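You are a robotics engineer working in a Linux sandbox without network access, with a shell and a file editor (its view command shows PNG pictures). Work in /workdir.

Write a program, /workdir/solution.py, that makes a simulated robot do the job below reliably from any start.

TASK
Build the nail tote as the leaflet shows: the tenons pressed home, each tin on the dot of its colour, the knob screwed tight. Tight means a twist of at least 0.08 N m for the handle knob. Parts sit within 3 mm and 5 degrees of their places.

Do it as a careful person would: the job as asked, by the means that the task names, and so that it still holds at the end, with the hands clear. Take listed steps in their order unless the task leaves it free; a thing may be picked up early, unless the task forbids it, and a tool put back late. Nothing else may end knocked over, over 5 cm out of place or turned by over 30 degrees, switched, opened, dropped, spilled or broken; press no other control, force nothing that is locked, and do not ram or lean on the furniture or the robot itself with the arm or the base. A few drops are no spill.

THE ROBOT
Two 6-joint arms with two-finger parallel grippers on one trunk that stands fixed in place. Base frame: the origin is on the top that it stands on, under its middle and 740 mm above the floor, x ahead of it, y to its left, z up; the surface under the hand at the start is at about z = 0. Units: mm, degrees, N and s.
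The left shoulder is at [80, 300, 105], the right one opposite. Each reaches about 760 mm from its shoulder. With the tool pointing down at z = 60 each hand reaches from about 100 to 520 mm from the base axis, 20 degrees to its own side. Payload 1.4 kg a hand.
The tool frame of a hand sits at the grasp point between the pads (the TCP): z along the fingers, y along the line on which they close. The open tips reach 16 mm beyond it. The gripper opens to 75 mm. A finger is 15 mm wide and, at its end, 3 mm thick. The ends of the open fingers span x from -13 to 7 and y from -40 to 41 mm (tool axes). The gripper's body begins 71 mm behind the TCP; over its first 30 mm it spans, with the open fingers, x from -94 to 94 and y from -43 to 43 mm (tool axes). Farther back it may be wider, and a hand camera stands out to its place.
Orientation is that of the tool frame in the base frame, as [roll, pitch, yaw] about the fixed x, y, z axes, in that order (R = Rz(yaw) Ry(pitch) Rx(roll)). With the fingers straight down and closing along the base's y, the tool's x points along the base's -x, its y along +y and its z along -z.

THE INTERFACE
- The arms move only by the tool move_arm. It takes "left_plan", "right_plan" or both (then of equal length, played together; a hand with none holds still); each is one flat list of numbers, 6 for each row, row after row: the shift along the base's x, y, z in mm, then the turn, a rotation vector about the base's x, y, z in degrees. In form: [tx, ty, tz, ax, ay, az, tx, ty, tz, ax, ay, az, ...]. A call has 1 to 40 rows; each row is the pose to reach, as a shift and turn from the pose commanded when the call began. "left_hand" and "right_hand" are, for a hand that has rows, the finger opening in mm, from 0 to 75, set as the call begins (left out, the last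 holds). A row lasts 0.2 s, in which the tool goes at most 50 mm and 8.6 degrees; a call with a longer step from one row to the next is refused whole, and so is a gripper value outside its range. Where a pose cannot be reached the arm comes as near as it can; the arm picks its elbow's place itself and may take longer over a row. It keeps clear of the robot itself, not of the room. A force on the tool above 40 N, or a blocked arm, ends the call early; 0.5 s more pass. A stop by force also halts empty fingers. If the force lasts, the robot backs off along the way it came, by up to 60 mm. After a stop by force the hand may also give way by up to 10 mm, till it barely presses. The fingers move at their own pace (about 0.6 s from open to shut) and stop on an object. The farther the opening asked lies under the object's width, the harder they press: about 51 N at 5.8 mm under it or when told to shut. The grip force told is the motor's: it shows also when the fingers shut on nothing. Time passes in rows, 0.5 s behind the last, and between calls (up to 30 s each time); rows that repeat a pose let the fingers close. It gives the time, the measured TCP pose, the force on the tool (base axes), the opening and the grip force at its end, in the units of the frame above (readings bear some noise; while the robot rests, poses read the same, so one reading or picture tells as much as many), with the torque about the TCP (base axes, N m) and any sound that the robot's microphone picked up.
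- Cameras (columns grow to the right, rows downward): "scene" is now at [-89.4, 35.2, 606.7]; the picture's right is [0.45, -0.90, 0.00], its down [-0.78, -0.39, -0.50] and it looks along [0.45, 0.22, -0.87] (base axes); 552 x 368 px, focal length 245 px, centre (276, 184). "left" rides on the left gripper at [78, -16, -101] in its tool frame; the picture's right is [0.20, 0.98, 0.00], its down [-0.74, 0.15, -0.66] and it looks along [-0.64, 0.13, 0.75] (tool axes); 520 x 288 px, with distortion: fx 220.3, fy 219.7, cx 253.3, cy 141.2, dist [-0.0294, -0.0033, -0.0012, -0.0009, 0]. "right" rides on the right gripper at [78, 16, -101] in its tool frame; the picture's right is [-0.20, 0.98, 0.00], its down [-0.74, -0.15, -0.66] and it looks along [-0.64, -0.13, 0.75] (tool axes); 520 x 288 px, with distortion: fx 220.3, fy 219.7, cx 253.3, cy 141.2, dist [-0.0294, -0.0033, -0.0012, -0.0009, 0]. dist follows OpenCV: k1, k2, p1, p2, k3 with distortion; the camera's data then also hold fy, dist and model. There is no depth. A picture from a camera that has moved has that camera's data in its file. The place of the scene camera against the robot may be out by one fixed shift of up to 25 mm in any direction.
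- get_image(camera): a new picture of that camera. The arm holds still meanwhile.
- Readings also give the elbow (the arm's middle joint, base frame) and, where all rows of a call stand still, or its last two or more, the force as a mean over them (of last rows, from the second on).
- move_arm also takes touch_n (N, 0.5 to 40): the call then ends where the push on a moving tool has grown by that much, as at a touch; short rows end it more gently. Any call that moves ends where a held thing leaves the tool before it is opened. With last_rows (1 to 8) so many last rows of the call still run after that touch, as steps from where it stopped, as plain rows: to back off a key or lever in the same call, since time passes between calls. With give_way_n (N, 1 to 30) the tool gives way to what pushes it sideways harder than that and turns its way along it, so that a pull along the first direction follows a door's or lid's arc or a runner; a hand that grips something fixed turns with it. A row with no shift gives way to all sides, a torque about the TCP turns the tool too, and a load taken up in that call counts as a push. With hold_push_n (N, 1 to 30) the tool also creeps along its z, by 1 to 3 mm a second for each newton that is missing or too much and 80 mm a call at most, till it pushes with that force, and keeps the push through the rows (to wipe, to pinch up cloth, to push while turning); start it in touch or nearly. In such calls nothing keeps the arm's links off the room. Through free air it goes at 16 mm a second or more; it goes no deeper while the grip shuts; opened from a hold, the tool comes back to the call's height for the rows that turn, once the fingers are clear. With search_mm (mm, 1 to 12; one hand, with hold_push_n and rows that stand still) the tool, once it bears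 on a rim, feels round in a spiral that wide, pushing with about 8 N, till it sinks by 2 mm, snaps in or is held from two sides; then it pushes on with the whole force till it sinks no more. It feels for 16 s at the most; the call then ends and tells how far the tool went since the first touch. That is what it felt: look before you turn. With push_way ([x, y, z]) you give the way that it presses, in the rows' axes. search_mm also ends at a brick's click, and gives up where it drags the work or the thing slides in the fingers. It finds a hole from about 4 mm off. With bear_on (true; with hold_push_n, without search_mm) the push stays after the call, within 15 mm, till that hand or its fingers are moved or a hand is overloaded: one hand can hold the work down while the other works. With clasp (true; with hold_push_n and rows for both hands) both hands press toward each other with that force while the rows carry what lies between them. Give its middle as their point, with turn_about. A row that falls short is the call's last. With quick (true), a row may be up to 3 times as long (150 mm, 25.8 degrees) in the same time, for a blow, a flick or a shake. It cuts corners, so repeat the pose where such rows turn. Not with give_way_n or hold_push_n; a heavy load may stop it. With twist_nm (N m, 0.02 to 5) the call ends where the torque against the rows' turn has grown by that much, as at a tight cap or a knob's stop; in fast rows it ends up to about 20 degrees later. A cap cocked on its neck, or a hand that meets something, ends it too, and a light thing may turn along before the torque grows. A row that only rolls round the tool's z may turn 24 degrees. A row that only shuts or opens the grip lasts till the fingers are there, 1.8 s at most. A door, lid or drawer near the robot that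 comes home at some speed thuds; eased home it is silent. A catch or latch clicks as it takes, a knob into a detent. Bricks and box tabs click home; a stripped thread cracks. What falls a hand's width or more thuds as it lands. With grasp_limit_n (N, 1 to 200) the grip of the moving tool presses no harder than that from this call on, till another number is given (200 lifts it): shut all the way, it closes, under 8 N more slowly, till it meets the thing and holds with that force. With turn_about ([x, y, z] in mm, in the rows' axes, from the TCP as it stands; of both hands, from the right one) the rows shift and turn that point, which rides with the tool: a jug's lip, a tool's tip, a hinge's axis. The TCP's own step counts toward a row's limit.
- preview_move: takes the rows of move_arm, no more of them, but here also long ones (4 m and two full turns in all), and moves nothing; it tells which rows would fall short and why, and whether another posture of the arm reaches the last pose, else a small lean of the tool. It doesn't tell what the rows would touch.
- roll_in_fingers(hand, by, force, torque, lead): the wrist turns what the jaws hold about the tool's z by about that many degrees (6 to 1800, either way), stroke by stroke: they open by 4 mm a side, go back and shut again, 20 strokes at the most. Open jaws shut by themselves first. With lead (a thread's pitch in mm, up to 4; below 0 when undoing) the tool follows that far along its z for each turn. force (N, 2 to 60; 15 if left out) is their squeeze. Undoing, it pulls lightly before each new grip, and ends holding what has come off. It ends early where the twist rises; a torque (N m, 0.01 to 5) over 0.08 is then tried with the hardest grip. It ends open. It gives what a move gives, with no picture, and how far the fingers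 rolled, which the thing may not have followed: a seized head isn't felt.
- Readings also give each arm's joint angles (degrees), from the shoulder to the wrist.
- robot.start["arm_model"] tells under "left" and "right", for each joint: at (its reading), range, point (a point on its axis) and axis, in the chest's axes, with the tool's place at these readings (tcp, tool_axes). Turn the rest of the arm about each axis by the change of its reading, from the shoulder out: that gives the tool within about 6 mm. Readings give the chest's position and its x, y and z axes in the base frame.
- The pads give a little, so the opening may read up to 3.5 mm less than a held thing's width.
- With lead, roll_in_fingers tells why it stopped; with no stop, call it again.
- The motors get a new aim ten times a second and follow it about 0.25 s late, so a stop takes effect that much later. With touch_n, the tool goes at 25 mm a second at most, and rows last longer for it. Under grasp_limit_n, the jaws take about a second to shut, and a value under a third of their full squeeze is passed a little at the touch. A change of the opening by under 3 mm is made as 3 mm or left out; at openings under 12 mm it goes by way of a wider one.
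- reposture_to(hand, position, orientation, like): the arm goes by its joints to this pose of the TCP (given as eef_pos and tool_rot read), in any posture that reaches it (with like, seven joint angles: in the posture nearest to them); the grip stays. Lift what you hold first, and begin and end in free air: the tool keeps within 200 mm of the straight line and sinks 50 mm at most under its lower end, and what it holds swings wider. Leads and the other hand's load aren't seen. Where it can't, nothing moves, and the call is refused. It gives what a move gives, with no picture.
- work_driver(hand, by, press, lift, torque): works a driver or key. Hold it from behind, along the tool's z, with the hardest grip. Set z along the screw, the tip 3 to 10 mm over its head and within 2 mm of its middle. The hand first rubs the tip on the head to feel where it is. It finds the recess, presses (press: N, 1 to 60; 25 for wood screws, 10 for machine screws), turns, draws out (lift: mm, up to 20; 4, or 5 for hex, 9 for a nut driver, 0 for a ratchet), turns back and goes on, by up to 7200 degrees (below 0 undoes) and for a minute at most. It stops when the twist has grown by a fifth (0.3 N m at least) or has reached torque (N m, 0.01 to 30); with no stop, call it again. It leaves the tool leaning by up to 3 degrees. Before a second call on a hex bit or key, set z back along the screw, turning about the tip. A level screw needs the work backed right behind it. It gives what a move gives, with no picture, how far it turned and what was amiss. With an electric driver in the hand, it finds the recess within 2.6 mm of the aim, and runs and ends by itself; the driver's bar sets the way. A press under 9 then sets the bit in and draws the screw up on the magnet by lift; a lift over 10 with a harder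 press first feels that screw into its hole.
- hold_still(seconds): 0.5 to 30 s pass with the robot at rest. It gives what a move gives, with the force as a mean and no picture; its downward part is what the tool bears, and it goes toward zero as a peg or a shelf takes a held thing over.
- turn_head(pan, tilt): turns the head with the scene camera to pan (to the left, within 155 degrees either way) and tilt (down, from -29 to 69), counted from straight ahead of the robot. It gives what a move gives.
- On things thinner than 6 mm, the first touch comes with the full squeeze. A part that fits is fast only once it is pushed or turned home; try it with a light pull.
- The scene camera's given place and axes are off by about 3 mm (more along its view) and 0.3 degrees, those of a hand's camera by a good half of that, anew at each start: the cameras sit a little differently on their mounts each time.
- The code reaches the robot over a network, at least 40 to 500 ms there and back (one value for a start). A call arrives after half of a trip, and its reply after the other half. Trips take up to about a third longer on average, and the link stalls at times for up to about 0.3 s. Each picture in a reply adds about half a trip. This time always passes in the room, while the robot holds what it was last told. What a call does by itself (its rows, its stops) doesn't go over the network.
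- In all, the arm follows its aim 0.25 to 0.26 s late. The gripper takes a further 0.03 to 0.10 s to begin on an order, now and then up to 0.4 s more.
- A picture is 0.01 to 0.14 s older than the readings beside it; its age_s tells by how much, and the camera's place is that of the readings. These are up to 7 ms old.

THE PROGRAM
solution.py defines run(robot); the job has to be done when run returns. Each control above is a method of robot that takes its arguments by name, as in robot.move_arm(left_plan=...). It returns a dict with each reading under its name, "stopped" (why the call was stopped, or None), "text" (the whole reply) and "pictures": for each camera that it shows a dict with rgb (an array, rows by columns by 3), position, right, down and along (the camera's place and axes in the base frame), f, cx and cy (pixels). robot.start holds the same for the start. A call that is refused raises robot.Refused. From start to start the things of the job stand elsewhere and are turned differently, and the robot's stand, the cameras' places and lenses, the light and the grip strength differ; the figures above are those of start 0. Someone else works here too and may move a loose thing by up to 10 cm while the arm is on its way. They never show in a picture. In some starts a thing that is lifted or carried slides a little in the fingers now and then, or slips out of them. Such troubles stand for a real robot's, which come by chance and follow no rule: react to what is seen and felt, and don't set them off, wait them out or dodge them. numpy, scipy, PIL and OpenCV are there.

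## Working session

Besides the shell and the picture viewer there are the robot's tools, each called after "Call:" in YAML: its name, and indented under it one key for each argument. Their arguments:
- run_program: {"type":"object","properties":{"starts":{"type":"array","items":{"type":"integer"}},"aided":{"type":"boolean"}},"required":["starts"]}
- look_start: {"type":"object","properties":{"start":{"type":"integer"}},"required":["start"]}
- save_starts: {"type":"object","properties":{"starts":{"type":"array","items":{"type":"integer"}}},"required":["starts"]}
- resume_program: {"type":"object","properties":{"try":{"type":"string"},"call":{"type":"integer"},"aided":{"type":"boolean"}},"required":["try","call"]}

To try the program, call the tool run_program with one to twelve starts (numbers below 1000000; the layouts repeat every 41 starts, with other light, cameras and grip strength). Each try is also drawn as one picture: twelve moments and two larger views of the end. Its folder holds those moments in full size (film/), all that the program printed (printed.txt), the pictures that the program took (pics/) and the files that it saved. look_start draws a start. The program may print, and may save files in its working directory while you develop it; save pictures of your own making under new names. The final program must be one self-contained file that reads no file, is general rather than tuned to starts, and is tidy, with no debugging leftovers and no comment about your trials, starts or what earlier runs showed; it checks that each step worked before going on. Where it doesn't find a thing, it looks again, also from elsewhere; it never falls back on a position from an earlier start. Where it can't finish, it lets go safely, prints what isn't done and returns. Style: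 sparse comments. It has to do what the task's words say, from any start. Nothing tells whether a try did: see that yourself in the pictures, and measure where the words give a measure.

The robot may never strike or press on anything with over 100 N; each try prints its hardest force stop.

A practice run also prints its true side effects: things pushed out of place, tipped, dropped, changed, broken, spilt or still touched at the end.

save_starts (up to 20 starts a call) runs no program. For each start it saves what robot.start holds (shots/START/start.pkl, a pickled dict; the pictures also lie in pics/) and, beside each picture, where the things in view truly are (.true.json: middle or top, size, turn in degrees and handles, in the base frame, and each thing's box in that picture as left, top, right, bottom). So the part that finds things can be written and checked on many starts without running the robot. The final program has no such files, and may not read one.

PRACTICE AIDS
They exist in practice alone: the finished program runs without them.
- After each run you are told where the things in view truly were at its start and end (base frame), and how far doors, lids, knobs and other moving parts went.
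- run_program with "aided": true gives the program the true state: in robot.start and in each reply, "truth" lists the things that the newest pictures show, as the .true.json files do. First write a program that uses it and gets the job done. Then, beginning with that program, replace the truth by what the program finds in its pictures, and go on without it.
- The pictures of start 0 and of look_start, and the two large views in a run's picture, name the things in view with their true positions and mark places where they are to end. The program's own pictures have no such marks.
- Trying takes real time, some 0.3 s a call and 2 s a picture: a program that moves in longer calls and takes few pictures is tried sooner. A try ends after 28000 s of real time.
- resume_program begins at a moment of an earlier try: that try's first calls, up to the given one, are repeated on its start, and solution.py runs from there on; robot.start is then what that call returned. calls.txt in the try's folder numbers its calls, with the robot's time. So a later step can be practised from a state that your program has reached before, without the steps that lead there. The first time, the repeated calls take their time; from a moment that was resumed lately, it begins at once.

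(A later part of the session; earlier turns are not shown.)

```bash
cd /workdir/dev; cat src/h_hands.py
```

```text
# ---------------------------------------------------------------- looking, picking up and putting down

TIPS = (0, 0, 16)
PADS = np.array([-1.5, 0, 9])
STILL, HALF_TURNS, TURNS = (pose(Rz(np.arange(0, 360, step))) for step in (360, 180, 15))
NOWHERE = shift(0, 0, -500)
LEANS = pose(Rx(np.arange(-36, 37, 12)))
LIKE_POSES = {"floor": STILL, "tin": TURNS, "knob": TURNS, "rod": LEANS}
THICK = {"cross": 8, "end": 12, "long": 8, "side": 8}


def raised(T, height):
    return shift(0, 0, height) @ T


class Grasp:
    """A tool pose in a thing's frame, the room beside each finger on taking and leaving, and the rise that frees them."""

    def __init__(self, R, at, width, room, rise, cost=0.0, upward=1.0):
        self.G, self.width, self.rise, self.cost, self.upward = pose(R, at), width, rise, cost, upward
        self.openings = tuple(min(width + 2 * gap, 75) for gap in room)

    def out(self, T, share=1.0):
        way = unit(self.upward * (UP - T[..., :3, 1] * T[..., 2:3, 1]) - T[..., :3, 2])
        return pose(T[..., :3, :3], T[..., :3, 3] + way * share * self.rise / np.maximum(way[..., 2:], 0.7))

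    def stages(self, poses, lift):
        """The tool poses on the way to and from a thing at each of these poses."""
        T = poses @ self.G
        return T, self.out(T, 0.5), self.out(T), raised(T, lift)


def overreach(tilt):
    """How far the fingertips reach below the middle of the pads."""
    return 7 * np.cos(np.radians(tilt)) + 6 * abs(np.sin(np.radians(tilt)))


def round_grasps(kind, tilts=(0, 10, 20, 30, 37, 42, -10, -20), room=11, yaw=0, aside=0, lean=0):
    """Fingertips on the top of a tin or on the foot of the knob; steeply tilted ones take a tin by its middle."""
    out = []
    for tilt in tilts:
        R, height = down(yaw, tilt) @ Rx(lean), overreach(tilt) + (43.5 if kind == "tin" else 3 + abs(lean) / 4)
        if not -35 < tilt < 55:
            height = 36 if kind == "tin" else 10
        out.append(Grasp(R, UP * height - R @ (PADS + [aside, 0, 0]), 40 if kind == "tin" else 28, (room, 4.5), 30,
                         min(abs(tilt), 60) / 15 + (room < 8) + aside / 4 + abs(lean) / 10))
    return out


def panel_grasps(kind):
    """Fingers on both faces, from above."""
    height, rise = {"cross": (35, 31), "end": (130, 48)}.get(kind, (39, 27))
    places = {"cross": (-20, 20, -40, 40, 46), "end": (0,), "long": (-50, -55, -60), "side": (-12, -6, 0, 8, -55, -70)}
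    return [Grasp(down(0, tilt), [x, 0, height], THICK[kind], (6.5, 6.5), rise, abs(tilt) / 12 + abs(x) / 20)
            for x in places[kind] for tilt in (0, 8, 15, 22, 30, 40, -8, -15)]


def edge_grasps(kind):
    """For a panel that has fallen over: fingers on two edges, from one face, or on both faces from below."""
    spans = {"cross": [(44, 20, 40), (17, 14, 52)], "end": [(68, 20, 40)],
             "long": [(78, 20, 40), (55, 20, 40), (10, 20, 40)], "side": [(x, 20, 40) for x in (109, 78, 55, 10)]}[kind]
    places = [(s * x, z, width, yaw, tilt) for x, z, width in spans for s in (1, -1) for yaw in (0, 180) for tilt in (0, 20, -15)]
    places += [(0, -10, 60, 270, tilt) for tilt in (0, 20) if kind in ("cross", "end")]
    out, half = [], THICK[kind] / 2
    for (x, z, width, yaw, tilt), spare, room in itertools.product(places, (-4, 1.2), (8, 4.5)):
        R = Rx(-90) @ down(yaw, tilt)
        cost = abs(tilt) / 10 + (spare > 0) + (room < 8) + (kind == "end") * abs(x) / 20
        out.append(Grasp(R, [x, overreach(tilt) + spare - half, z] - R @ PADS, width, (room, room), 26, cost, 0))
    return out + [Grasp(Rx(180) @ down(yaw, tilt), [spans[0][0], 0, 1], 2 * half, (6.5, 6.5), 30, 2, 0)
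                  for yaw in (0, 180) for tilt in (0, 20)]


def rod_grasps(*places, depth=6):
    """Fingers across the rod, at places given as (x, yaw), the best first."""
    return [Grasp(down(yaw, tilt), [x, 0, 0] - down(yaw, tilt) @ [-1.5, 0, depth], 16, (8, 8), 28, 2 * k + abs(tilt) / 15)
            for k, (x, yaw) in enumerate(places) for tilt in (0, 10, 20, 30, -10)]


def all_grasps(kind):
    if kind == "floor":
        return [Grasp(down(yaw, tilt), [0, 0, 7 + abs(tilt) / 8], 54, (2.5, 2.5), 20, abs(tilt) / 5)
                for yaw in (90, 270) for tilt in (0, 10, 20, -10)]
    if kind in THICK:
        return panel_grasps(kind) + edge_grasps(kind)
    if kind == "rod":
        return rod_grasps(*itertools.product((-20, -60, 25), (0, 180)), depth=10)
    grasps = round_grasps(kind, (0, 15, 30, 42, 50, 56, 62, 75, 90, 130, -15, -30, -42, -48, -70, -90, -130))
    for yaw, (aside, lean) in itertools.product((0, 7.5), ((0, 0), (3.5, 0), (1.5, 15), (1.5, -15))):
        grasps += round_grasps(kind, (0, 15, 30, 42, 50, -10, -20, -30), 5, yaw, aside, lean)
    for yaw, tilt, room in itertools.product((90, 270), (0, 25), (8, 4.5)) if kind == "tin" else ():
        R = Ry(-90) @ down(yaw, tilt)
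        grasps.append(Grasp(R, UP * TIN_HEIGHT / 2 - R @ (PADS + [0, 0, 4]), TIN_HEIGHT, (room, 4.5), 30, 4))
    return grasps


class Plan:
    """Which hand takes a thing how, and which of the thing's like poses it has at the pick and at the goal."""

    def __init__(self, score=-np.inf, ease=-np.inf, side=None, grasp=None, turn_from=None, turn_to=None):
        self.score, self.ease, self.side, self.grasp = score, ease, side, grasp
        self.turn_from, self.turn_to = turn_from, turn_to


class Hands:
    def __init__(self, robot):
        self.rig, self.backdrop = Rig(robot), None
        self.world, self.plans, self.missing, self.hints, self.snaps = self.rig.world, {}, {}, [], 0

    def look(self, camera, *loose):
        """Takes a picture and fits to it the tote, the racked and held things, and these loose ones."""
        world = self.world
        names = [name for name in world.kind if world.parent[name] or name in ("floor", *loose)]
        surprises = [name for name in names if world.parent[name] in (None, *SIGN)]
        self.view = self.rig.view(camera)
        shares = world.observe(self.view, names, surprises)
        if shares.get("tote", 1) < 0.3 and len(world.family("floor")) > 1:
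            scene = self.rig.view("scene")
            moved = world.weigh("floor", world.pushes(scene, "floor"), (scene, self.view))
            print("  sought tote", round(moved, 1), offset(world.where("floor")))  #D
            if moved > 5:
                raise Trouble("the tote has been pushed")
        return shares

    def look_both(self, side):
        """Looks from both hands, and makes sure that what one of them holds has not slid between the pads."""
        world, name, views = self.world, self.world.load(side), []
        for camera in (side, OTHER[side]):
            self.look(camera)
            views.insert(0, self.view)
        if name not in (None, "knob"):
            search = Search(world, name)
            for view in views:
                search.add(view)
            T = search.in_hand()
            if world.distance(name, T) > 4:
                moved = world.weigh(name, [T], views)
                print(">> slid" if moved else "  not slid", name, round(moved, 1), NPIC[0])  #D
                if moved > 9:
                    raise Trouble(f"the {name} has slid in the fingers")

    def inspect(self, side):
        """Has the other hand look at what this one holds."""
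        world, name = self.world, self.world.load(side)
        if not self.rig.busy(OTHER[side]):
            keys = apply(world.where(name), SHAPES[world.kind[name]].corners * 0.6 + SHAPES[world.kind[name]].corners.mean(0) * 0.4)
            across = world.where(side)[:3, 1]
            toward = unit(keys.mean(0) - arm_base(OTHER[side]))
            if self.watch(OTHER[side], keys, heading(toward + across * np.sign(across @ toward)), 40):
                self.look_both(side)

    def spot(self, view, names):
        """Looks for these things anywhere in a picture. Returns those that it has not found."""
        world, survey, missing = self.world, Survey(self.world, view), []
        for name in names:
            if name == "floor":
                T, match = survey.floor()
                if match > 0.45:
                    world.put(name, T, [12, 12, 0.1, 0.1, 0.1, 3], kind=name)
            elif name == "racks":
                T, match = survey.racks()
                if match > 0.35:
                    world.put(name, T, [12, 12, 0.1, 0.05, 0.05, 3])
                    for part, place in RACKED.items():
                        world.put(part, place, [1, 0.7, 0.3, 1.5, 0.1, 0.4], name, part.split()[0])
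            else:
                T, match = survey.round_thing(name)
                if match > 0.55:
                    world.put(name, T, [10, 10, 0.1, 0.1, 0.1, 0], kind="tin" if name in DOTS else name)
            if match <= {"floor": 0.45, "racks": 0.35}.get(name, 0.55):
                missing.append(name)
                self.hints.append((match, name, *T[:2, 3]))
            else:
                world.observe(view, list(RACKED) if name == "racks" else [name])
        return missing

    def find(self, *names):
        """Finds things from the head, and then from the hands, with the arms out of the way."""
        for side in SIGN:
            self.park(side)
        for pan in (15, -25, 50):
            self.rig.take(self.rig.robot.turn_head(pan=pan, tilt=60))
            names = self.spot(self.rig.view("scene"), names)
            if not names:
                return
        hints = [(x, y) for match, name, x, y in sorted(self.hints, reverse=True) if name in names and match > 0.25]
        for x, y in hints[:4] + [(x, y * s) for x, y in ((150, 100), (400, 100), (330, 300)) for s in (1, -1)]:
            side = "left" if y > 0 else "right"
            self.watch(side, [[x, y, 30]], heading([x, y, 0] - arm_base(side)), 10, 260)
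            names = self.spot(self.rig.view(side), names)
            self.park(side)
            if not names:
                return
        raise Trouble("cannot find " + ", ".join(names))

    def hunt(self, name, near, seeds):
        """Finds a thing that has fallen or been moved, however it lies: until two views in a row agree on it."""
        world, search = self.world, Search(self.world, name)
        world.put(name, NOWHERE, np.zeros(6))
        self.look("scene")
        search.add(self.view, self.backdrop if name in RACKED else None)
        search.strew(near)
        if name not in RACKED:
            survey = Survey(world, self.view)
            seeds = seeds + [(survey.floor() if name == "floor" else survey.round_thing(name))[0]]
        T, score = search.at_rest(np.array(seeds))
        sides = sorted((side for side in SIGN if not world.load(side)), key=lambda side: norm(arm_base(side) - T[:3, 3]))
        for (turn, tilt), side in itertools.product(((0, 10), (45, 30), (-45, 30), (0, 45), (70, 15), (-70, 15)), sides):
            world.lay(name, T, 4)
            middle = apply(T, search.shape.corners.mean(0))
            likely = score > (0.3 if len(search.views) == 1 else 0.12)
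            key = middle if likely else near * [1, 1, 0]
            if self.watch(side, [key], heading(key - arm_base(side)) + turn, tilt, 230 if likely else 300):
                self.look(side, *(other for other in self.loose() if other != name))
                search.add(self.view)
                seeds = seeds + [T]
                T, score = search.at_rest(np.array(seeds))
                world.lay(name, T, 3)
                share = world.observe(self.view, [name]).get(name, 0)
                self.park(side)
                moved = norm(apply(T, search.shape.corners.mean(0)) - middle)
                print("  hunt", name, side, NPIC[0], round(score, 2), round(share, 2), round(moved, 1), offset(T))  #D
                if len(search.views) > 2 and score > 0.12 and moved < 6 and share > 0.35:
                    return
        raise Lost(name)

    def loose(self):
        return [name for name in self.world.kind if not self.world.parent[name] and name not in ("floor", *self.missing)]

    def park(self, side):
        if self.world.load(side):
            raise Blocked(f"the {side} hand is busy")
        if not self.rig.parked(side):
            self.rig.go(side, PARKED[side])

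    def go(self, side, T, **options):
        room = Room(self.world, side)
        if room.apart(room.joints(T) - room.zero)[1] < 25:
            self.rig.make_way(side)
        try:
            self.rig.go(side, T, **options)
        except Blocked:
            self.park(OTHER[side])
            self.rig.go(side, T, **options)

    def viewpoint(self, room, keys, yaw, tilt, distance):
        world, side = self.world, room.side
        mount, best = world.mount[side], (np.inf, None)
        ray = mount[:3, :3] @ unit(np.array([0, -0.3, 1]))
        balls, solids = Room.arm_balls(world, OTHER[side]), world.solids()
        options = itertools.product(range(-90, 91, 15), range(-45, 31, 15), (1, 1.25, 1.55, 1.9))
        for cost, turn, lean, scale in sorted((abs(a) / 20 + abs(b) / 15 + 4 * (c - 1), a, b, c) for a, b, c in options):
            if cost > best[0]:
                break
            R = down(yaw + turn, tilt + lean)
            eye = keys.mean(0) - R @ ray * distance * scale
            T = pose(R, eye - R @ mount[:3, 3])
            if room.ease(T) > 14:
                way = unit(keys - eye)
                hidden = (norm(np.cross(way[:, None], balls[:, :3] - eye)) < balls[:, 3]).any(1)
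                for _, solid, frame in solids:
                    hidden |= solid.hides(apply(inv(frame), eye), apply(inv(frame), keys - 12 * way))
                best = min(best, (cost + 10 * hidden.mean(), T), key=lambda b: b[0])
        return best[1]

    def watch(self, side, keys, yaw, tilt=35, distance=200.0, later=()):
        """Brings a hand's camera to where it sees these points, clear of the other tool's later poses."""
        for berth in (22, 45, 75):
            room = Room(self.world, side, 75, later=later, berth=berth)
            T = self.viewpoint(room, np.array(keys, float), yaw, tilt, distance)
            if T is not None:
                with contextlib.suppress(Blocked):
                    self.rig.go(side, T, 75)
                    return True
        return False

    def grasp_room(self, name, side, opening):
        return Room(self.world, side, opening, (name, OTHER[side]), False, sight=name in DOTS)

    def plan(self, name, grasps, turns_from, goal, turns_to, lift, sides=("right", "left")):
        """The best way to take a thing from where it is to the goal, lifting it by so much at both."""
        world, best = self.world, Plan()
        ends = list(zip((world.where(name) @ turns_from, goal @ turns_to), lift))
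        if world.parent[name] in SIGN:
            sides, ends[0], turns_from = [world.parent[name]], (goal @ turns_to, 0), turns_to
            grasps = [self.present_grasp(name)]
        for side in sides:
            room_for = functools.cache(functools.partial(self.grasp_room, name, side))
            for grasp in sorted(grasps, key=lambda g: g.cost):
                cost, found = grasp.cost + sides.index(side), []
                for (poses, height), opening in zip(ends, grasp.openings):
                    if min([24] + [score for score, _, _ in found]) - cost > best.score:
                        room = room_for(opening)
                        ease = room.ease(*grasp.stages(poses, height))
                        score = 1.5 * (np.minimum(ease, 12) + np.minimum(ease, 4))
                        score -= abs(room.joints(poses @ grasp.G)[:, 4:] - [90, 0]) @ [0.02, 0.01]
                        found.append((score.max(), ease[score.argmax()], score.argmax()))
                if len(found) == 2 and min(found)[0] - cost > best.score:
                    (_, ease_from, i), (_, ease_to, j) = found
                    best = Plan(min(found)[0] - cost, min(ease_from, ease_to), side, grasp, turns_from[i], turns_to[j])
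        return best

    def present_grasp(self, name):
        grasp = self.plans[self.world.parent[name]].grasp
        grasp.G = inv(self.world.value[name])
        return grasp

    def usable(self, name, side, grasps, T, turns, lift):
        """Plans for all ways in which this hand can get at a thing that has the pose T."""
        room_for = functools.cache(functools.partial(self.grasp_room, name, side))
        return [Plan(min(ease, 10) - grasp.cost, ease, side, grasp, turn) for grasp in grasps
                for ease, turn in zip(room_for(grasp.openings[0]).ease(*grasp.stages(T @ turns, lift)), turns) if ease > 1]

    def plan_hand_over(self, name, goal, lift):
        """The best way for one hand to hold a panel out to the other, which takes it to the goal or else hands it back."""
        world, kind, plans = self.world, self.world.kind[name], [Plan()]

        def turned(plans):
            return [Plan(plan.score, plan.ease, plan.side, plan.grasp, turn) for plan in plans for turn in HALF_TURNS]

        takes = {side: turned(self.usable(name, side, panel_grasps(kind), goal, HALF_TURNS, lift)) for side in SIGN}
        gives = {side: [Plan(10, 10, side, self.present_grasp(name), np.eye(4))] if world.load(side) == name else
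                 self.usable(name, side, all_grasps(kind), world.where(name), HALF_TURNS, 50)
                 for side in ([world.parent[name]] if world.parent[name] in SIGN else SIGN)}
        plans += [self.meeting(name, gives[side], takes[OTHER[side]]) for side in gives]
        for side in gives if max(plan.ease for plan in plans) < 1 else ():
            for _, grasps in itertools.groupby(edge_grasps(kind), lambda grasp: grasp.width):
                there = self.meeting(name, gives[side], turned([Plan(-g.cost, 10, OTHER[side], g) for g in grasps]))
                if there.ease >= 1 and self.meeting(name, turned([there.next]), takes[side]).ease >= 1:
                    plans.append(there)
        return max(plans, key=lambda plan: (plan.ease >= 1, plan.score))

    def meeting(self, name, gives, takes, n=30000):
        """Tries many poses in the air, with any two of these plans. Returns the giver's, with the pose and the taker's."""
        if not gives or not takes:
            return Plan()
        world, random = self.world, np.random.default_rng(int(self.world.P.trace() * 1000))
        turns = Rz(random.uniform(0, 360, n)) @ Rx(np.degrees(np.arccos(random.uniform(-1, 1, n)))) @ Rz(random.uniform(0, 360, n))
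        poses = pose(turns, random.uniform([150, -180, 110], [420, 120, 300], (n, 3)))
        score, parties = -poses[:, 2, 3] / 80, []
        for plans in (gives, takes):
            k = random.integers(len(plans), size=n)
            room = self.grasp_room(name, plans[0].side, max(plan.grasp.openings[0] for plan in plans))
            tools = poses @ np.array([plan.turn_from @ plan.grasp.G for plan in plans])[k]
            score += np.array([plan.score for plan in plans])[k] + np.minimum(room.slack(room.joints(tools)), 15)
            parties.append((plans, k, room, tools))
        score += np.minimum(norm(parties[0][3][:, :3, 3] - parties[1][3][:, :3, 3]), 120) / 8
        best = Plan()
        for i in np.argsort(-score)[:150]:
            (A, a), (B, b) = (Room.balls(room.side, np.eye(4), room.hand, room.joints(tools[i]) - room.zero)
                              for _, _, room, tools in parties)
            P = apply(poses[i], SHAPES[world.kind[name]].bulk)
            eases = [(norm(A[:, None] - B) - a[:, None] - b).min() - Room.BERTH, parties[0][2].spare(P).min() - 30, P[:, 2].min() - 30]
            eases += [room.ease(tools[i], plans[k[i]].grasp.out(tools[i], 1.5)) - 8 for plans, k, room, tools in parties]
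            give, take = (plans[k[i]] for plans, k, _, _ in parties)
            total = score[i] + 2 * min(*eases, 14)
            if total > best.score:
                best = Plan(total, min(*eases, give.ease, take.ease), give.side, give.grasp, give.turn_from, give.turn_from)
                best.meeting, best.next = poses[i], Plan(0, take.ease, take.side, take.grasp, inv(give.turn_from) @ take.turn_from)
        return best

    def hand_over(self, name, plan):
        world, giver = self.world, plan.side
        print("  hand over", name, giver, round(plan.ease, 1), offset(plan.grasp.G), offset(plan.meeting), offset(plan.next.grasp.G))  #D
        self.pick(name, plan, 50)
        self.go(giver, plan.meeting @ plan.turn_to @ inv(world.value[name]))
        self.inspect(giver)
        self.take(name, plan.next)
        self.release(giver)
        self.park(giver)

    def take(self, name, plan):
        """Brings the fingers round a thing, by sight, and shuts them."""
        world, rig, side, grasp = self.world, self.rig, plan.side, plan.grasp
        if world.parent[name] == side:
            return
        if plan.ease < 0:
            raise Lost(name) if name in self.loose() else Blocked(f"no hand can get at the {name}")
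        self.plans[side] = plan

        def tool(share=0.0):
            return grasp.out(world.where(name) @ plan.turn_from @ grasp.G, share)

        self.go(side, tool(1.2), opening=grasp.openings[0])
        for _ in range(4):
            share = self.look(side, name).get(name, 0)
            if name in ROUND and world.upright(name):
                if share < 0.5 and not Survey(world, self.view).shows(name):
                    raise Lost(name)
            elif not world.parent[name] and share < (0.35 if name == "floor" else 0.15):
                raise Lost(name)
            rig.line(side, tool(0.75), 8)
            rig.ensure_free(side)
            self.look(side, name)
            rig.settle(side, tool(0.75), 1.0, TIPS, (1, 1, 0.2, 0.5, 0.5, 0.5), 3)
            a = rig.miss(side, tool(), TIPS)  #D
            rig.line(side, tool(), 8)
            b = rig.miss(side, tool(), TIPS)  #D
            rig.settle(side, tool(), 1.5, TIPS, (1, 1, 1, 0.3, 0.3, 0.3), 2)
            print("  pick", name, side, a[:3], b[:3], rig.miss(side, tool(), TIPS)[:3], round(plan.ease, 1))  #D
            if abs(rig.miss(side, tool(), TIPS)[2]) < 4:
                break
            rig.line(side, tool(1.2), 10)
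        else:
            fixed = world.parent[name] in ("floor", *SIGN)
            raise Trouble(f"the fingers do not get round the {name}") if fixed else Lost(name)
        if not -4 < rig.grip(side, 0) - grasp.width < 2.5:
            self.release(side)
            raise Trouble(f"the fingers have missed the {name}") if world.parent[name] in SIGN else Lost(name)
        error = offset(inv(world.where(side)) @ tool())
        world.put(name, nudge(error * [1, 0, 1, 0, 1, 0]) @ inv(grasp.G), np.zeros(6), side)
        world.doubt_in_hand(name, [0.8, 0.25, 0.8, 0.4, 0.8, 0.4])

    def pick(self, name, plan, lift):
        """Takes a thing and lifts it by so much; one that is held already is only lifted clear."""
        world, side = self.world, plan.side
        if world.parent[name] == side:
            room, heights = Room(world, side), np.arange(0, 71, 5)
            gaps = room.gaps(room.joints(np.array([raised(world.where(side), h) for h in heights])))
            lift = heights[np.minimum(np.min(gaps, 0), 8).argmax()]
        self.take(name, plan)
        self.rig.line(side, raised(world.where(side), lift), 14)

    def release(self, side):
        rig, plan = self.rig, self.plans[side]
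        rig.relax(side)
        rig.grip(side, plan.grasp.openings[1])
        rig.line(side, plan.grasp.out(self.world.where(side)), 14)

    def put_down(self, name, plan, goal, lift):
        """Sets a held thing down on the table."""
        world, rig, side, rest = self.world, self.rig, plan.side, goal @ plan.turn_to

        def tool(height):
            return raised(rest, height) @ inv(world.value[name])

        self.go(side, tool(lift))
        if world.kind[name] in THICK or abs(plan.grasp.G[2, 2]) < 0.8:
            self.inspect(side)
        self.look(side)
        rig.line(side, tool(5), 14)
        if world.kind[name] in THICK:
            rig.settle(side, tool(5), 0.8, world.value[name][:3, 3], (0.05, 0.05, 0.2, 1, 1, 0.1))
        rig.line(side, tool(-2), 4)
        rig.relax(side)
        T = world.where(name)
        print("  put", name, offset(inv(rest) @ T))  #D
        turn = pose(Rz(vrot(T[:3, :3] @ rest[:3, :3].T)[2]), [*T[:2, 3], rest[2, 3]])
        world.put(name, turn @ pose(rest[:3, :3]), [0.1] * 6)
        world.unsettle(name, 2.0)
        self.release(side)
        self.look(side, name)

    def free_spots(self, name, reserved, rest):
        """Places on the table, clear of all things and of the reserved floor pose, each with the turns that fit there."""
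        room, kind = Room(self.world, "left", without=(name, "right")), self.world.kind[name]

        def spare(P):
            return np.minimum(room.spare(P), SHAPES["floor"].distance(apply(inv(reserved), P)) - 10)

        spots = np.array([[x, y, 10] for x in range(60, 501, 20) for y in range(-320, 321, 20)], float)
        gaps = spare(spots)
        home = [240, -150] if name in ROUND else self.world.where(name)[:2, 3] * 0.5 + [130, 0]
        turns = TURNS @ RESTS[kind][rest]
        if rest:
            turns = np.r_[turns, turns @ HALF_TURNS[1]]
        for k in [k for k in np.argsort(norm(spots[:, :2] - home) - 4 * np.minimum(gaps, 80)) if gaps[k] > 42][:150:3]:
            spot = shift(*spots[k, :2], 0)
            P = SHAPES[kind].bulk @ back_turn(turns[:, :3, :3]) + (spot @ turns)[:, None, :3, 3]
            fits = spare(P.reshape(-1, 3)).reshape(len(turns), -1).min(1) > 15
            if fits.any():
                yield spot, turns[fits]

    def roomiest(self, name, plans):
        """Close to the robot's body: the hand and the grasps that its own check leaves most room."""
        here, tried = self.world.where(name), []
        for plan in sorted(plans, key=lambda plan: -plan.score)[:70]:
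            grasp = copy.copy(plan.grasp)
            grasp.G = plan.turn_from @ grasp.G
            if abs(self.rig.arms[plan.side].opening - grasp.openings[0]) > 4:
                self.rig.grip(plan.side, grasp.openings[0])
            tried.append((self.rig.leeway(plan.side, grasp.stages(here, 65)) + plan.score, plan.side, grasp))
        best, side, _ = max(tried, key=lambda t: t[0])
        print("  roomiest", len(plans), *["%s%.0f/%.0f" % (s[0], v - p.score, p.ease) for (v, s, _), p in zip(tried, sorted(plans, key=lambda plan: -plan.score))])  #D
        return [side], [grasp for score, hand, grasp in tried if hand == side and score > best - 1]

    def move_aside(self, name, reserved, planner=None, need=8, rest=0):
        """Takes a thing to a free spot; with a planner, to one from which that finds a plan of such ease."""
        world, kind, start, parent = self.world, self.world.kind[name], self.world.value[name], self.world.parent[name]
        like, here = LIKE_POSES.get(kind, HALF_TURNS), world.where(name)
        grasps, sides, turns_from = all_grasps(kind), ("right", "left"), like
        if parent not in SIGN:
            plans = [plan for side in SIGN for plan in self.usable(name, side, grasps, here, like, 65)]
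            grasps = [grasp for grasp in grasps if any(plan.grasp is grasp for plan in plans)]
            cramped = mount_gaps(here[:3, 3]) < 75 or norm(here[:2, 3]) < 120
            if cramped and 0 < max((plan.ease for plan in plans), default=0) < 11:
                (sides, grasps), turns_from = self.roomiest(name, plans), STILL
        for spot, turns in self.free_spots(name, reserved, rest) if grasps else ():
            while len(turns):
                plan = self.plan(name, grasps, turns_from, spot, turns, (65, 65), sides)
                if plan.ease < 1:
                    break
                world.value[name], world.parent[name] = spot @ plan.turn_to, None
                good = planner is None or planner().ease > need
                world.value[name], world.parent[name] = start, parent
                if good:
                    print("  aside", name, plan.side, round(plan.ease, 1), offset(plan.grasp.G), offset(spot @ plan.turn_to))  #D
                    self.pick(name, plan, 65)
                    self.put_down(name, plan, spot, 65)
                    return True
                turns = [T for T in turns if min(norm(offset(inv(T) @ plan.turn_to @ L)[3:]) for L in like) > 40]
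                turns = np.array(turns)
        return False

    def make_handy(self, name, planner, need=6):
        """Where no hand can well take a thing to its goal, stands it somewhere better, if need be lying in between."""
        world, kind, floor = self.world, self.world.kind[name], self.world.where("floor")

        def standing():
            spot = shift(*world.where(name)[:2, 3], 0)
            return self.plan(name, all_grasps(kind), LIKE_POSES.get(kind, HALF_TURNS), spot, TURNS @ RESTS[kind][0], (65, 65))

        if planner().ease >= (0 if world.parent[name] in SIGN else need) or self.move_aside(name, floor, planner, need + 2):
            return
        if not world.upright(name) and len(RESTS[kind]) > 1 and self.move_aside(name, floor, standing, 4, 1):
            self.move_aside(name, floor, planner, need + 2)
        if planner().ease < 0:
            self.move_aside(name, floor, planner, 1)
```

```bash
cd /workdir/dev; cat src/e_room.py src/k_run.py; cat ex27.py
```

```text
# ---------------------------------------------------------------- keeping clear

PARKED = {side: pose(down(55 * s, 25), [218, 530 * s, 235]) for side, s in SIGN.items()}
# Balls (x, z, radius) that fill the upper arm, the forearm and the wrist, from the far joint of each.
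LIMBS = ([(0, 0, 48), (0, -60, 40)],
         [(0, 0, 46), (-8, -40, 46), (-20, -85, 40), (-30, -130, 40), (-40, -175, 42), (-45, -215, 46)],
         [(-4, -45, 44), (0, -5, 34), (-40, -2, 34), (-70, -3, 36)])
SHOULDER = Lathe([(0, 0), (38, 0), (38, 55), (58, 75), (58, 150), (0, 150)])


def hand_balls(side, opening):
    """Balls (x, y, z, radius) that fill a hand, in its tool frame."""
    balls = []
    for z in (14.5, 9, 2, -6, -15, -26, -39, -53):
        r = np.interp(-z, [-16, 4, 16, 38, 60], [3, 6, 9, 18, 26]) / 2
        back = np.interp(-z, [-14, 20, 62], [-9, -37, -90])
        for x in np.linspace(back + r, 6.5 - r, 4):
            balls += [[x, s * (opening / 2 + r), z, r] for s in (-1, 1)]
    wide = max(43, opening / 2 + 14) - 8
    balls += [[x, y * wide, z, 8] for x in np.linspace(-86, 0, 5) for y in (-1, -0.5, 0, 0.5, 1) for z in (-71, -93)]
    balls += [[-44, 0, z, 31] for z in (-115, -145)]
    lens = np.array([80, -16 * SIGN[side], -104])
    balls += [[*((1 - t) * np.array([-15, 0, -116]) + t * lens - [0, 0, 6 * t]), 7] for t in np.linspace(0, 0.85, 7)]
    return np.array(balls + [[*lens, 20]], float)


class Room:
    """The free space around one arm and what it holds, with everything else as it stands now.

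    Things named in without are left out; the other arm, if named there, counts as parked. It also stands at
    the tool poses in later. With sight, the line from the camera to the fingertips has to stay free as well.
    """

    FAR, CRUISE, BERTH = 40.0, 72.0, 22.0

    def __init__(self, world, side, opening=None, without=(), loaded=True, later=(), sight=False, berth=BERTH):
        self.side, self.base, self.shunned = side, world.base(side), world.shunned[side]
        self.hand = hand_balls(side, world.opening[side] if opening is None else opening)
        if sight:
            lens = world.mount[side][:3, 3]
            self.hand = np.r_[self.hand, [[*(lens + t * ([0, 0, 14] - lens)), 3] for t in np.linspace(0.2, 0.8, 9)]]
        load = world.load(side)
        if load and loaded:
            bulk = SHAPES[world.kind[load]].bulk
            self.hand = np.r_[self.hand, np.c_[apply(world.value[load], bulk), np.zeros(len(bulk))]]
        self.solids = []
        other = OTHER[side]
        for name, solid, T in world.solids() + [("shoulder", SHOULDER, world.base(other) @ shift(*arm_base(other)[:2], 0))]:
            if name != load and name not in without:
                corners = apply(T, solid.corners)
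                self.solids.append((solid, inv(T), corners.min(0) - self.FAR, corners.max(0) + self.FAR))
        stands = [PARKED[other] if other in without else world.where(other), *later]
        self.robot = np.vstack([world.body[side], *(self.arm_balls(world, other, T) + [0, 0, 0, berth] for T in stands)])
        self.own, self.zero = np.arange(len(self.robot)) < len(world.body[side]), world.value[side + " zero"]

    @classmethod
    def arm_balls(cls, world, side, T=None):
        hand = hand_balls(side, world.opening[side])
        q = ik(side, inv(world.base(side)) @ (world.where(side) if T is None else T))
        return np.column_stack(cls.balls(side, world.base(side), np.r_[hand[hand[:, 3] > 10], hand[::3]], q))

    @staticmethod
    def balls(side, base, hand, q):
        T, (shoulder, elbow, wrist, knuckle) = links(side, q)
        across = unit(np.cross(elbow - shoulder, wrist - elbow))
        limbs = []
        for (a, b), balls in zip(((shoulder, elbow), (elbow, wrist), (wrist, knuckle)), LIMBS):
            along = unit(b - a)
            limbs += [b + x * np.cross(across, along) + z * along for x, z, _ in balls]
        points = np.concatenate([hand[:, :3] @ back_turn(T[..., :3, :3]) + T[..., None, :3, 3],
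                                 np.stack(limbs, -2)], -2)
        return apply(base, points), np.r_[hand[:, 3], [r for balls in LIMBS for _, _, r in balls]]

    def gaps(self, q, fine=False):
        """For each set of true joint angles: the least gap to any thing, to the robot's body, its other arm and the table.

        With fine, gaps at the fingertips count for more, as these can be placed exactly.
        """
        points, radii = self.balls(self.side, self.base, self.hand, q)
        P, r = points.reshape(-1, 3), np.broadcast_to(radii, points.shape[:-1]).ravel()
        gap = np.full(len(P), self.FAR)
        x, y, z = np.ascontiguousarray(P.T)
        for solid, back, low, high in self.solids:
            i = np.flatnonzero(z - r < high[2])
            i = i[(x[i] + r[i] > low[0]) & (x[i] - r[i] < high[0])]
            i = i[(y[i] + r[i] > low[1]) & (y[i] - r[i] < high[1])]
            if len(i):
                gap[i] = np.minimum(gap[i], solid.distance(apply(back, P[i])) - r[i])
        gain = np.ones(len(radii))
        if fine:
            gain[:len(self.hand)] = np.interp(self.hand[:, 2], [-55, -10, 10], [1, 3, 4])
        gap, height = gap.reshape(points.shape[:-1]) * gain, (points[..., 2] - radii) * gain
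        return np.array([gap.min(-1), *self.apart(q - self.zero), height.min(-1)])

    def apart(self, q):
        """The least gaps to the robot's body and to its other arm, at these joint readings."""
        points, radii = self.balls(self.side, np.eye(4), self.hand, q)
        few = np.flatnonzero((np.arange(len(radii)) % 3 == 0) | (radii > 10))
        A, B = points[..., few, :], self.robot[:, :3]
        apart = np.sqrt(np.maximum((A * A).sum(-1)[..., None] + (B * B).sum(1) - 2 * A @ B.T, 0))
        apart = (apart - radii[few, None]).min(-2) - self.robot[:, 3]
        body = np.minimum(apart[..., self.own].min(-1), (mount_gaps(points) - radii).min(-1))
        return np.array([body, apart[..., ~self.own].min(-1)])

    def spare(self, P):
        """How far these points are from all things."""
        gaps = [solid.distance(apply(back, P)) for solid, back, _, _ in self.solids] + [mount_gaps(P)]
        return np.min(gaps + [norm(P - ball[:3]) - ball[3] for ball in self.robot], 0)

    def joints(self, T):
        return ik(self.side, inv(self.base) @ T)

    def slack(self, Q):
        """Degrees left to the joint limits and to postures that the robot has refused."""
        Q = Q - self.zero
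        return np.min([slack(Q)] + [abs(Q - q).max(-1) - 5 for q in self.shunned], 0)

    def ease(self, *stages):
        """How well the arm takes each run of tool poses: the least of its gaps in mm and its slack in like measure."""
        Q = self.joints(np.array(stages))
        ease = np.array(np.minimum(3 * self.slack(Q).min(0) - 3, self.FAR))
        for q in Q:
            if (ease > 0).any():
                thing, body, arm, table = self.gaps(q[ease > 0], True)
                ease[ease > 0] = np.min([ease[ease > 0], thing, 2.7 + 0.45 * body, arm, 2 * table], 0)
        return ease

    def route(self, start, goal, margin=22.0):
        """A smooth path between two postures, bent away from whatever is near, and the gap it has to spare."""
        t = np.linspace(0, 1, 26)[:, None]
        t = t * t * (3 - 2 * t) * 0.4 + t * 0.6
        bends = np.c_[3 * t * (1 - t) ** 2, 3 * t * t * (1 - t)]
        straight, ends = start + (goal - start) * t, self.gaps(np.array([start, goal]))[:, None, None]
        room = min(3.0, self.slack(start), self.slack(goal))
        growth, wanted = np.array([[0.2, 0.2, 0.2, 0.4], [margin, margin, margin, self.CRUISE]])[..., None, None]

        def judge(pulls):
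            Q = straight + bends @ pulls
            tools, gaps = fk(self.side, Q)[..., :3, 3], self.gaps(Q)
            away = np.stack([norm(tools - tools[:, :1]), norm(tools - tools[:, -1:])], -1)
            short = np.minimum((ends + growth[..., None] * away).min(-1), wanted) - gaps
            short = (np.maximum(short, 0).T * [1, 0.7, 0.7, 0.5]).sum(-1).T + 5 * np.maximum(room - self.slack(Q), 0)
            spare = gaps - np.minimum((ends + 0.05 * away).min(-1) - 5, [[[5]], [[0]], [[-5]], [[5]]])
            length = norm(np.diff(tools, axis=1)).sum(1) + 2 * norm(np.diff(Q, axis=1)).sum(1)
            return length + 12 * short.sum(1) + 60 * short.max(1), short.max(1), spare.min((0, 2))

        random = np.random.default_rng(int(abs(start).sum() * 1000))
        best = np.zeros((2, 6))
        cost, short, spare = (v[0] for v in judge(best[None]))
        for k in range(60):
            if short < 1 + k / 6 and spare > 0:
                break
            size = np.array([22, 25, 22, 28, 18, 25]) * random.choice([0.15, 0.4, 1.0], (20, 1, 1))
            pulls = best * (k > 2) + size * (random.normal(size=(20, 2, 6)) + random.normal(size=(20, 1, 6)))
            results = judge(pulls)
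            i = results[0].argmin()
            if results[0][i] < cost:
                best, (cost, short, spare) = pulls[i], (v[i] for v in results)
        return straight + bends @ best, spare


# ---------------------------------------------------------------- the whole job

class Build(Handle):
    def get_bearings(self):
        """Finds everything, and from several views of it the errors of both arms."""
        world, rig, pictures = self.world, self.rig, self.rig.robot.start["pictures"]
        for side in SIGN:
            world.observe_fingers(rig.view(side, pictures[side], False))
        rig.anchor()
        self.spot(rig.view("scene", pictures["scene"]), ["floor", "racks", *ROUND])
        self.find("floor", "racks", *ROUND)
        self.look_round()
        rig.take(rig.robot.turn_head(pan=10, tilt=60))
        self.look("scene", *ROUND)
        self.backdrop = self.view, {name: inv(world.eye(self.view)) @ world.where(name) for name in world.kind}

    def look_round(self, sides=tuple(SIGN)):
        """Shows each hand's camera the floor, until it has plainly matched in two views."""
        world = self.world
        for side in sides:
            matched = 0
            for view in VIEWS[side]:
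                if matched < 2 and self.watch(side, [world.where("floor")[:3, 3]], *view):
                    picture, kept = self.rig.view(side), (dict(world.value), world.P)
                    if world.observe(picture, list(world.kind)).get("floor", 0) > 0.55:
                        Survey(world, picture)
                        matched += 1
                    else:
                        world.value, world.P = kept
            self.park(side)
            if not matched:
                raise Trouble(f"the {side} camera does not make out the floor")

    def mislay(self, name):
        """Takes note that a thing is not where it was thought to be."""
        world = self.world
        if name not in self.missing:
            print(">> LOST", name, world.parent[name], "t", self.rig.reply["clock"], offset(world.where(name)))  #D
            seats = [world.where("floor") @ SEATS[name]] if name in SEATS else []
            racked = [world.where("racks") @ RACKED[name]] if name in RACKED else []
            self.missing[name] = world.where(name)[:3, 3], [world.where(name), *seats, *racked]
            world.put(name, NOWHERE, np.zeros(6))

    def free_hands(self):
        """Hands that carry nothing let go of what they grip and get out of the way."""
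        world, rig = self.world, self.rig
        if self.knob_started and world.load("left") == "rod":
            self.leave_rod()
        for side in ("right", "left"):
            if not world.load(side):
                if side == "right" and self.knob_started and norm(rig.miss(side, self.knob_at(0, 0), self.knob_face())[:3]) < 25:
                    self.leave_knob()
                elif rig.busy(side):
                    self.release(side)
                self.park(side)

    def recover(self):
        """After a trouble: looks at what the hands hold and at all loose things, and finds what is missing."""
        world = self.world
        self.free_hands()
        if "floor" not in self.missing:
            if self.look("scene").get("tote", 1) < 0.35 and not world.parent["floor"]:
                world.unsettle("floor", 12.0)
                self.look("scene")
            survey = Survey(world, self.view)
            for name in self.loose():
                if name in ROUND and world.upright(name) and not survey.hidden(name) and not survey.shows(name):
                    self.mislay(name)
        for name, (near, seeds) in list(self.missing.items()):
            self.hunt(name, near, seeds)
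            del self.missing[name]
            report(self, name)  #D

    def steps(self):
        yield "finding the parts", self.get_bearings
        yield "floor", self.set_floor
        for name in SEATS:
            yield name, functools.partial(self.fit_panel, name)
        for name in DOTS:
            yield name + " tin", functools.partial(self.set_tin, name)
        yield "tins on their dots", self.check_tins
        yield "rod", self.fit_rod
        yield "knob", self.fit_knob

    def attempt(self, step, tries=12):
        for tried in range(tries):
            try:
                if tried and self.backdrop:
                    self.recover()
                return step()
            except (Trouble, self.rig.robot.Refused) as trouble:
                print("  TROUBLE", str(trouble)[:70], NPIC[0], [(t.name, t.lineno) for t in traceback.extract_tb(trouble.__traceback__)][1:5])  #D
                if isinstance(trouble, Lost):
                    self.mislay(trouble.name)
                if tried == tries - 1:
                    raise

    def withdraw(self):
        """Lets go safely: what a hand holds is stood on the table or lowered onto what is under it."""
        world, rig = self.world, self.rig
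        for side in ("right", "left"):
            name = world.load(side)
                if name and name != "floor" and not self.in_line(name):
                    self.move_aside(name, world.where("floor"))
                if world.load(side) and not self.in_line(name):
                    height = apply(world.where(name), SHAPES[world.kind[name]].bulk)[:, 2].min()
                    rig.line(side, raised(world.where(side), -height), 5, touch_n=6)
                if world.load(side):
                    world.put(name, world.where(name), np.ones(6))
                    self.release(side)
            self.free_hands()


VIEWS = {"left": ((-40, 10, 230), (0, 30, 200), (-20, 20, 280), (-60, 30, 200), (10, 10, 240)),
         "right": ((75, 35, 260), (45, 20, 220), (60, 25, 300), (30, 35, 220), (80, 20, 230))}


def run(robot):
    job = Build(robot)
    steps = list(job.steps())
    try:
        while steps:
            job.attempt(steps[0][1])
            steps.pop(0)
    except Exception as trouble:
        print(f"Stopped: {trouble}. Not done:", ", ".join(label for label, _ in steps))
    job.withdraw()
@guarded
def run(robot):
    job=Build(Counted(robot)); w=job.world
    job.attempt(job.get_bearings)
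    print('>> base',offset(w.value['left base'])[:3],offset(w.value['right base'])[:3],'knob',w.where('knob')[:2,3],'ease %.1f'%job.plan_knob().ease)
    def step():
        job.make_handy('knob',job.plan_knob); p=job.plan_knob()
        print('>> handy',w.where('knob')[:2,3],'ease %.1f'%p.ease)
        job.pick('knob',p,60)
    job.attempt(step,5)
    print('>> DONE',job.rig.reply['clock'])
```

```bash
cd /workdir; ls runs | tail -12; for s in 189 66 230 148; do echo "=== $s"; cut -c1-260 runs/058_start$s/log.txt | tail -28; done
```

```text
056_start66
056_start97
057_start148
057_start97
058_start107
058_start148
058_start15
058_start189
058_start230
058_start261
058_start66
058_start97
=== 189
    ~~~~~~~~~~~^^^^^^^^
  File "solution.py", line 2755, in attempt
    self.recover()
    ~~~~~~~~~~~~^^
  File "solution.py", line 2726, in recover
    self.free_hands()
    ~~~~~~~~~~~~~~~^^
  File "solution.py", line 2721, in free_hands
    self.park(side)
    ~~~~~~~~~^^^^^^
  File "solution.py", line 1846, in park
    self.rig.go(side, PARKED[side])
    ~~~~~~~~~~~^^^^^^^^^^^^^^^^^^^^
  File "solution.py", line 1209, in go
    self.follow(side, [self.reading_for(side, room.base @ fk(side, q)) for q in timed], opening)
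    ~~~~~~~~~~~^^^^^^^^^^^^^^^^^^^^^^^^^^^^^^^^^^^^^^^^^^^^^^^^^^^^^^^^^^^^^^^^^^^^^^^^^^^^^^^^^
  File "solution.py", line 1171, in follow
    reply = self.send(side, arm.lead(path), opening, **options)
  File "solution.py", line 2887, in send
    arm=self.arms[side]; q0=arm.q.copy(); st=(arm.friction.copy(),arm.bias.copy(),arm.aim); r=_send(self,side,aims,*a,**k)
                                                                                              ~~~~~^^^^^^^^^^^^^^^^^^^^^^^
  File "solution.py", line 1069, in send
    chunk, poses = self.vet(side, poses[:n]) if exact else poses[:n], poses[n:]
                   ~~~~~~~~^^^^^^^^^^^^^^^^^
  File "solution.py", line 1108, in vet
    raise Blocked(f"the {side} arm would meet the robot")
<run_path>.Blocked: the right arm would meet the robot

=== 66
    ~~~~~~~~~~~~~~^^^^^^^^^^^^^^^^^^^^^^
  File "solution.py", line 2135, in make_handy
    if planner().ease >= (0 if world.parent[name] in SIGN else need) or self.move_aside(name, floor, planner, need + 2):
                                                                        ~~~~~~~~~~~~~~~^^^^^^^^^^^^^^^^^^^^^^^^^^^^^^^^
  File "solution.py", line 2120, in move_aside
    self.pick(name, plan, 65)
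    ~~~~~~~~~^^^^^^^^^^^^^^^^
  File "solution.py", line 2033, in pick
    self.take(name, plan)
    ~~~~~~~~~^^^^^^^^^^^^
  File "solution.py", line 2009, in take
    rig.line(side, tool(), 8)
    ~~~~~~~~^^^^^^^^^^^^^^^^^
  File "solution.py", line 1192, in line
    return self.follow(side, path or [self.arms[side].q], opening, **options)
           ~~~~~~~~~~~^^^^^^^^^^^^^^^^^^^^^^^^^^^^^^^^^^^^^^^^^^^^^^^^^^^^^^^
  File "solution.py", line 1171, in follow
    reply = self.send(side, arm.lead(path), opening, **options)
  File "solution.py", line 2887, in send
    arm=self.arms[side]; q0=arm.q.copy(); st=(arm.friction.copy(),arm.bias.copy(),arm.aim); r=_send(self,side,aims,*a,**k)
                                                                                              ~~~~~^^^^^^^^^^^^^^^^^^^^^^^
  File "solution.py", line 1069, in send
    chunk, poses = self.vet(side, poses[:n]) if exact else poses[:n], poses[n:]
                   ~~~~~~~~^^^^^^^^^^^^^^^^^
  File "solution.py", line 1108, in vet
    raise Blocked(f"the {side} arm would meet the robot")
<run_path>.Blocked: the right arm would meet the robot

=== 230
    ~~~~~~~~~~~~~~^^^^^^^^^^^^^^^^^^^^^^
  File "solution.py", line 2135, in make_handy
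    if planner().ease >= (0 if world.parent[name] in SIGN else need) or self.move_aside(name, floor, planner, need + 2):
                                                                        ~~~~~~~~~~~~~~~^^^^^^^^^^^^^^^^^^^^^^^^^^^^^^^^
  File "solution.py", line 2120, in move_aside
    self.pick(name, plan, 65)
    ~~~~~~~~~^^^^^^^^^^^^^^^^
  File "solution.py", line 2033, in pick
    self.take(name, plan)
    ~~~~~~~~~^^^^^^^^^^^^
  File "solution.py", line 2009, in take
    rig.line(side, tool(), 8)
    ~~~~~~~~^^^^^^^^^^^^^^^^^
  File "solution.py", line 1192, in line
    return self.follow(side, path or [self.arms[side].q], opening, **options)
           ~~~~~~~~~~~^^^^^^^^^^^^^^^^^^^^^^^^^^^^^^^^^^^^^^^^^^^^^^^^^^^^^^^
  File "solution.py", line 1171, in follow
    reply = self.send(side, arm.lead(path), opening, **options)
  File "solution.py", line 2887, in send
    arm=self.arms[side]; q0=arm.q.copy(); st=(arm.friction.copy(),arm.bias.copy(),arm.aim); r=_send(self,side,aims,*a,**k)
                                                                                              ~~~~~^^^^^^^^^^^^^^^^^^^^^^^
  File "solution.py", line 1069, in send
    chunk, poses = self.vet(side, poses[:n]) if exact else poses[:n], poses[n:]
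                   ~~~~~~~~^^^^^^^^^^^^^^^^^
  File "solution.py", line 1108, in vet
    raise Blocked(f"the {side} arm would meet the robot")
<run_path>.Blocked: the right arm would meet the robot

=== 148
  see 18 s knob 0.81
  see 19 l floor 0.82 long 0.83 side1 0.80 side2 0.62 cross1 0.57 cross2 0.98 rod 0.50 black 0.65 red 0.58 blue 0.63 tote 0.82
  see 20 l floor 0.80 long 0.75 side1 0.77 side2 0.35 cross1 0.62 cross2 0.72 end1 0.61 end2 0.75 rod 0.41 white 0.33 red 0.52 yellow 0.56 tote 0.80
  see 21 r floor 0.84 long 0.71 side1 0.74 side2 0.74 cross1 0.72 cross2 0.68 end1 0.55 end2 0.43 rod 0.52 white 0.79 yellow 0.54 tote 0.84
  see 22 r floor 0.81 long 0.79 side1 0.74 side2 0.55 cross1 0.66 cross2 0.74 end1 0.76 end2 0.60 rod 0.50 white 0.28 red 0.59 yellow 0.54 tote 0.81
  see 23 s floor 0.82 long 0.70 side1 0.42 side2 0.64 cross1 0.63 cross2 0.54 end1 0.48 end2 0.23 rod 0.41 white 0.56 black 0.74 orange 0.66 red 0.69 yellow 0.49 blue 0.81 knob 0.88 tote 0.82
>> base [-24.1   9.7  -1.4] [1.5 4.9 0.5] knob [ 30.9 178.9] ease 4.9
  grip right 50 50.0 0.1
  grip right 38 38.1 0.0
  grip right 50 50.0 0.0
  grip right 38 38.1 0.1
  grip right 50 50.0 0.2
  grip right 38 38.1 0.1
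  grip right 50 50.0 0.1
  grip right 38 38.1 0.1
  grip right 50 50.0 0.1
  grip right 38 38.1 0.0
  roomiest 37 r-3/5 r-3/5 r3/6 r-3/3 r-3/4 r-3/4 r-3/4 r0/5 r3/4 r-3/2 r0/5 r3/4 r-3/3 r-3/3 r-3/4 r3/4 r-3/3 r0/4 r-3/4 r0/3 r-3/3 r-3/5 r3/5 r-3/1 r-3/2 r-3/2 r3/4 r-3/3 r-3/2 r-3/1 r-3/1 r3/3 r-3/3 r0/2 r-3/1 r-3/1 r-3/1
  aside knob right 5.9 [ -2.9  -5.   19.1 -76.4 132.3  20.5] [ 240. -140.    0.    0.    0.  -15.]
  see 24 r floor 0.81 long 0.68 side1 0.49 side2 0.76 cross1 0.51 cross2 0.63 end1 0.29 end2 0.14 knob 0.70
  see 25 r floor 0.73 long 0.70 side1 0.49 side2 0.66 cross1 0.45 cross2 0.49 end1 0.21 end2 0.28 knob 0.64
  pick knob right [  2.6   5.5 -21. ] [-3.3 -0.5  0.2] [-0.   0.6  1. ] 5.9
  grip right 0 26.6 51.6
  !! t=90 stopped in row 2 (right hand): the arm was blocked (hand on something outside); the commanded pose is now the measured one ['stops so far: 1', 'stopped in row 2 (right hand): the arm was blocked (hand on something outside); the commanded pose is now 
  TROUBLE stopped in row 2 (right hand): the arm was blocked (hand on something  25 [('step', 2944), ('make_handy', 2135), ('move_aside', 2120), ('pick', 2034)]
  see 26 s floor 0.83 long 0.71 side1 0.42 side2 0.65 cross1 0.63 cross2 0.55 end1 0.48 end2 0.23 rod 0.42 tote 0.83
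>> handy [ 35.1 180.3] ease 4.4
>> DONE 94.7
```

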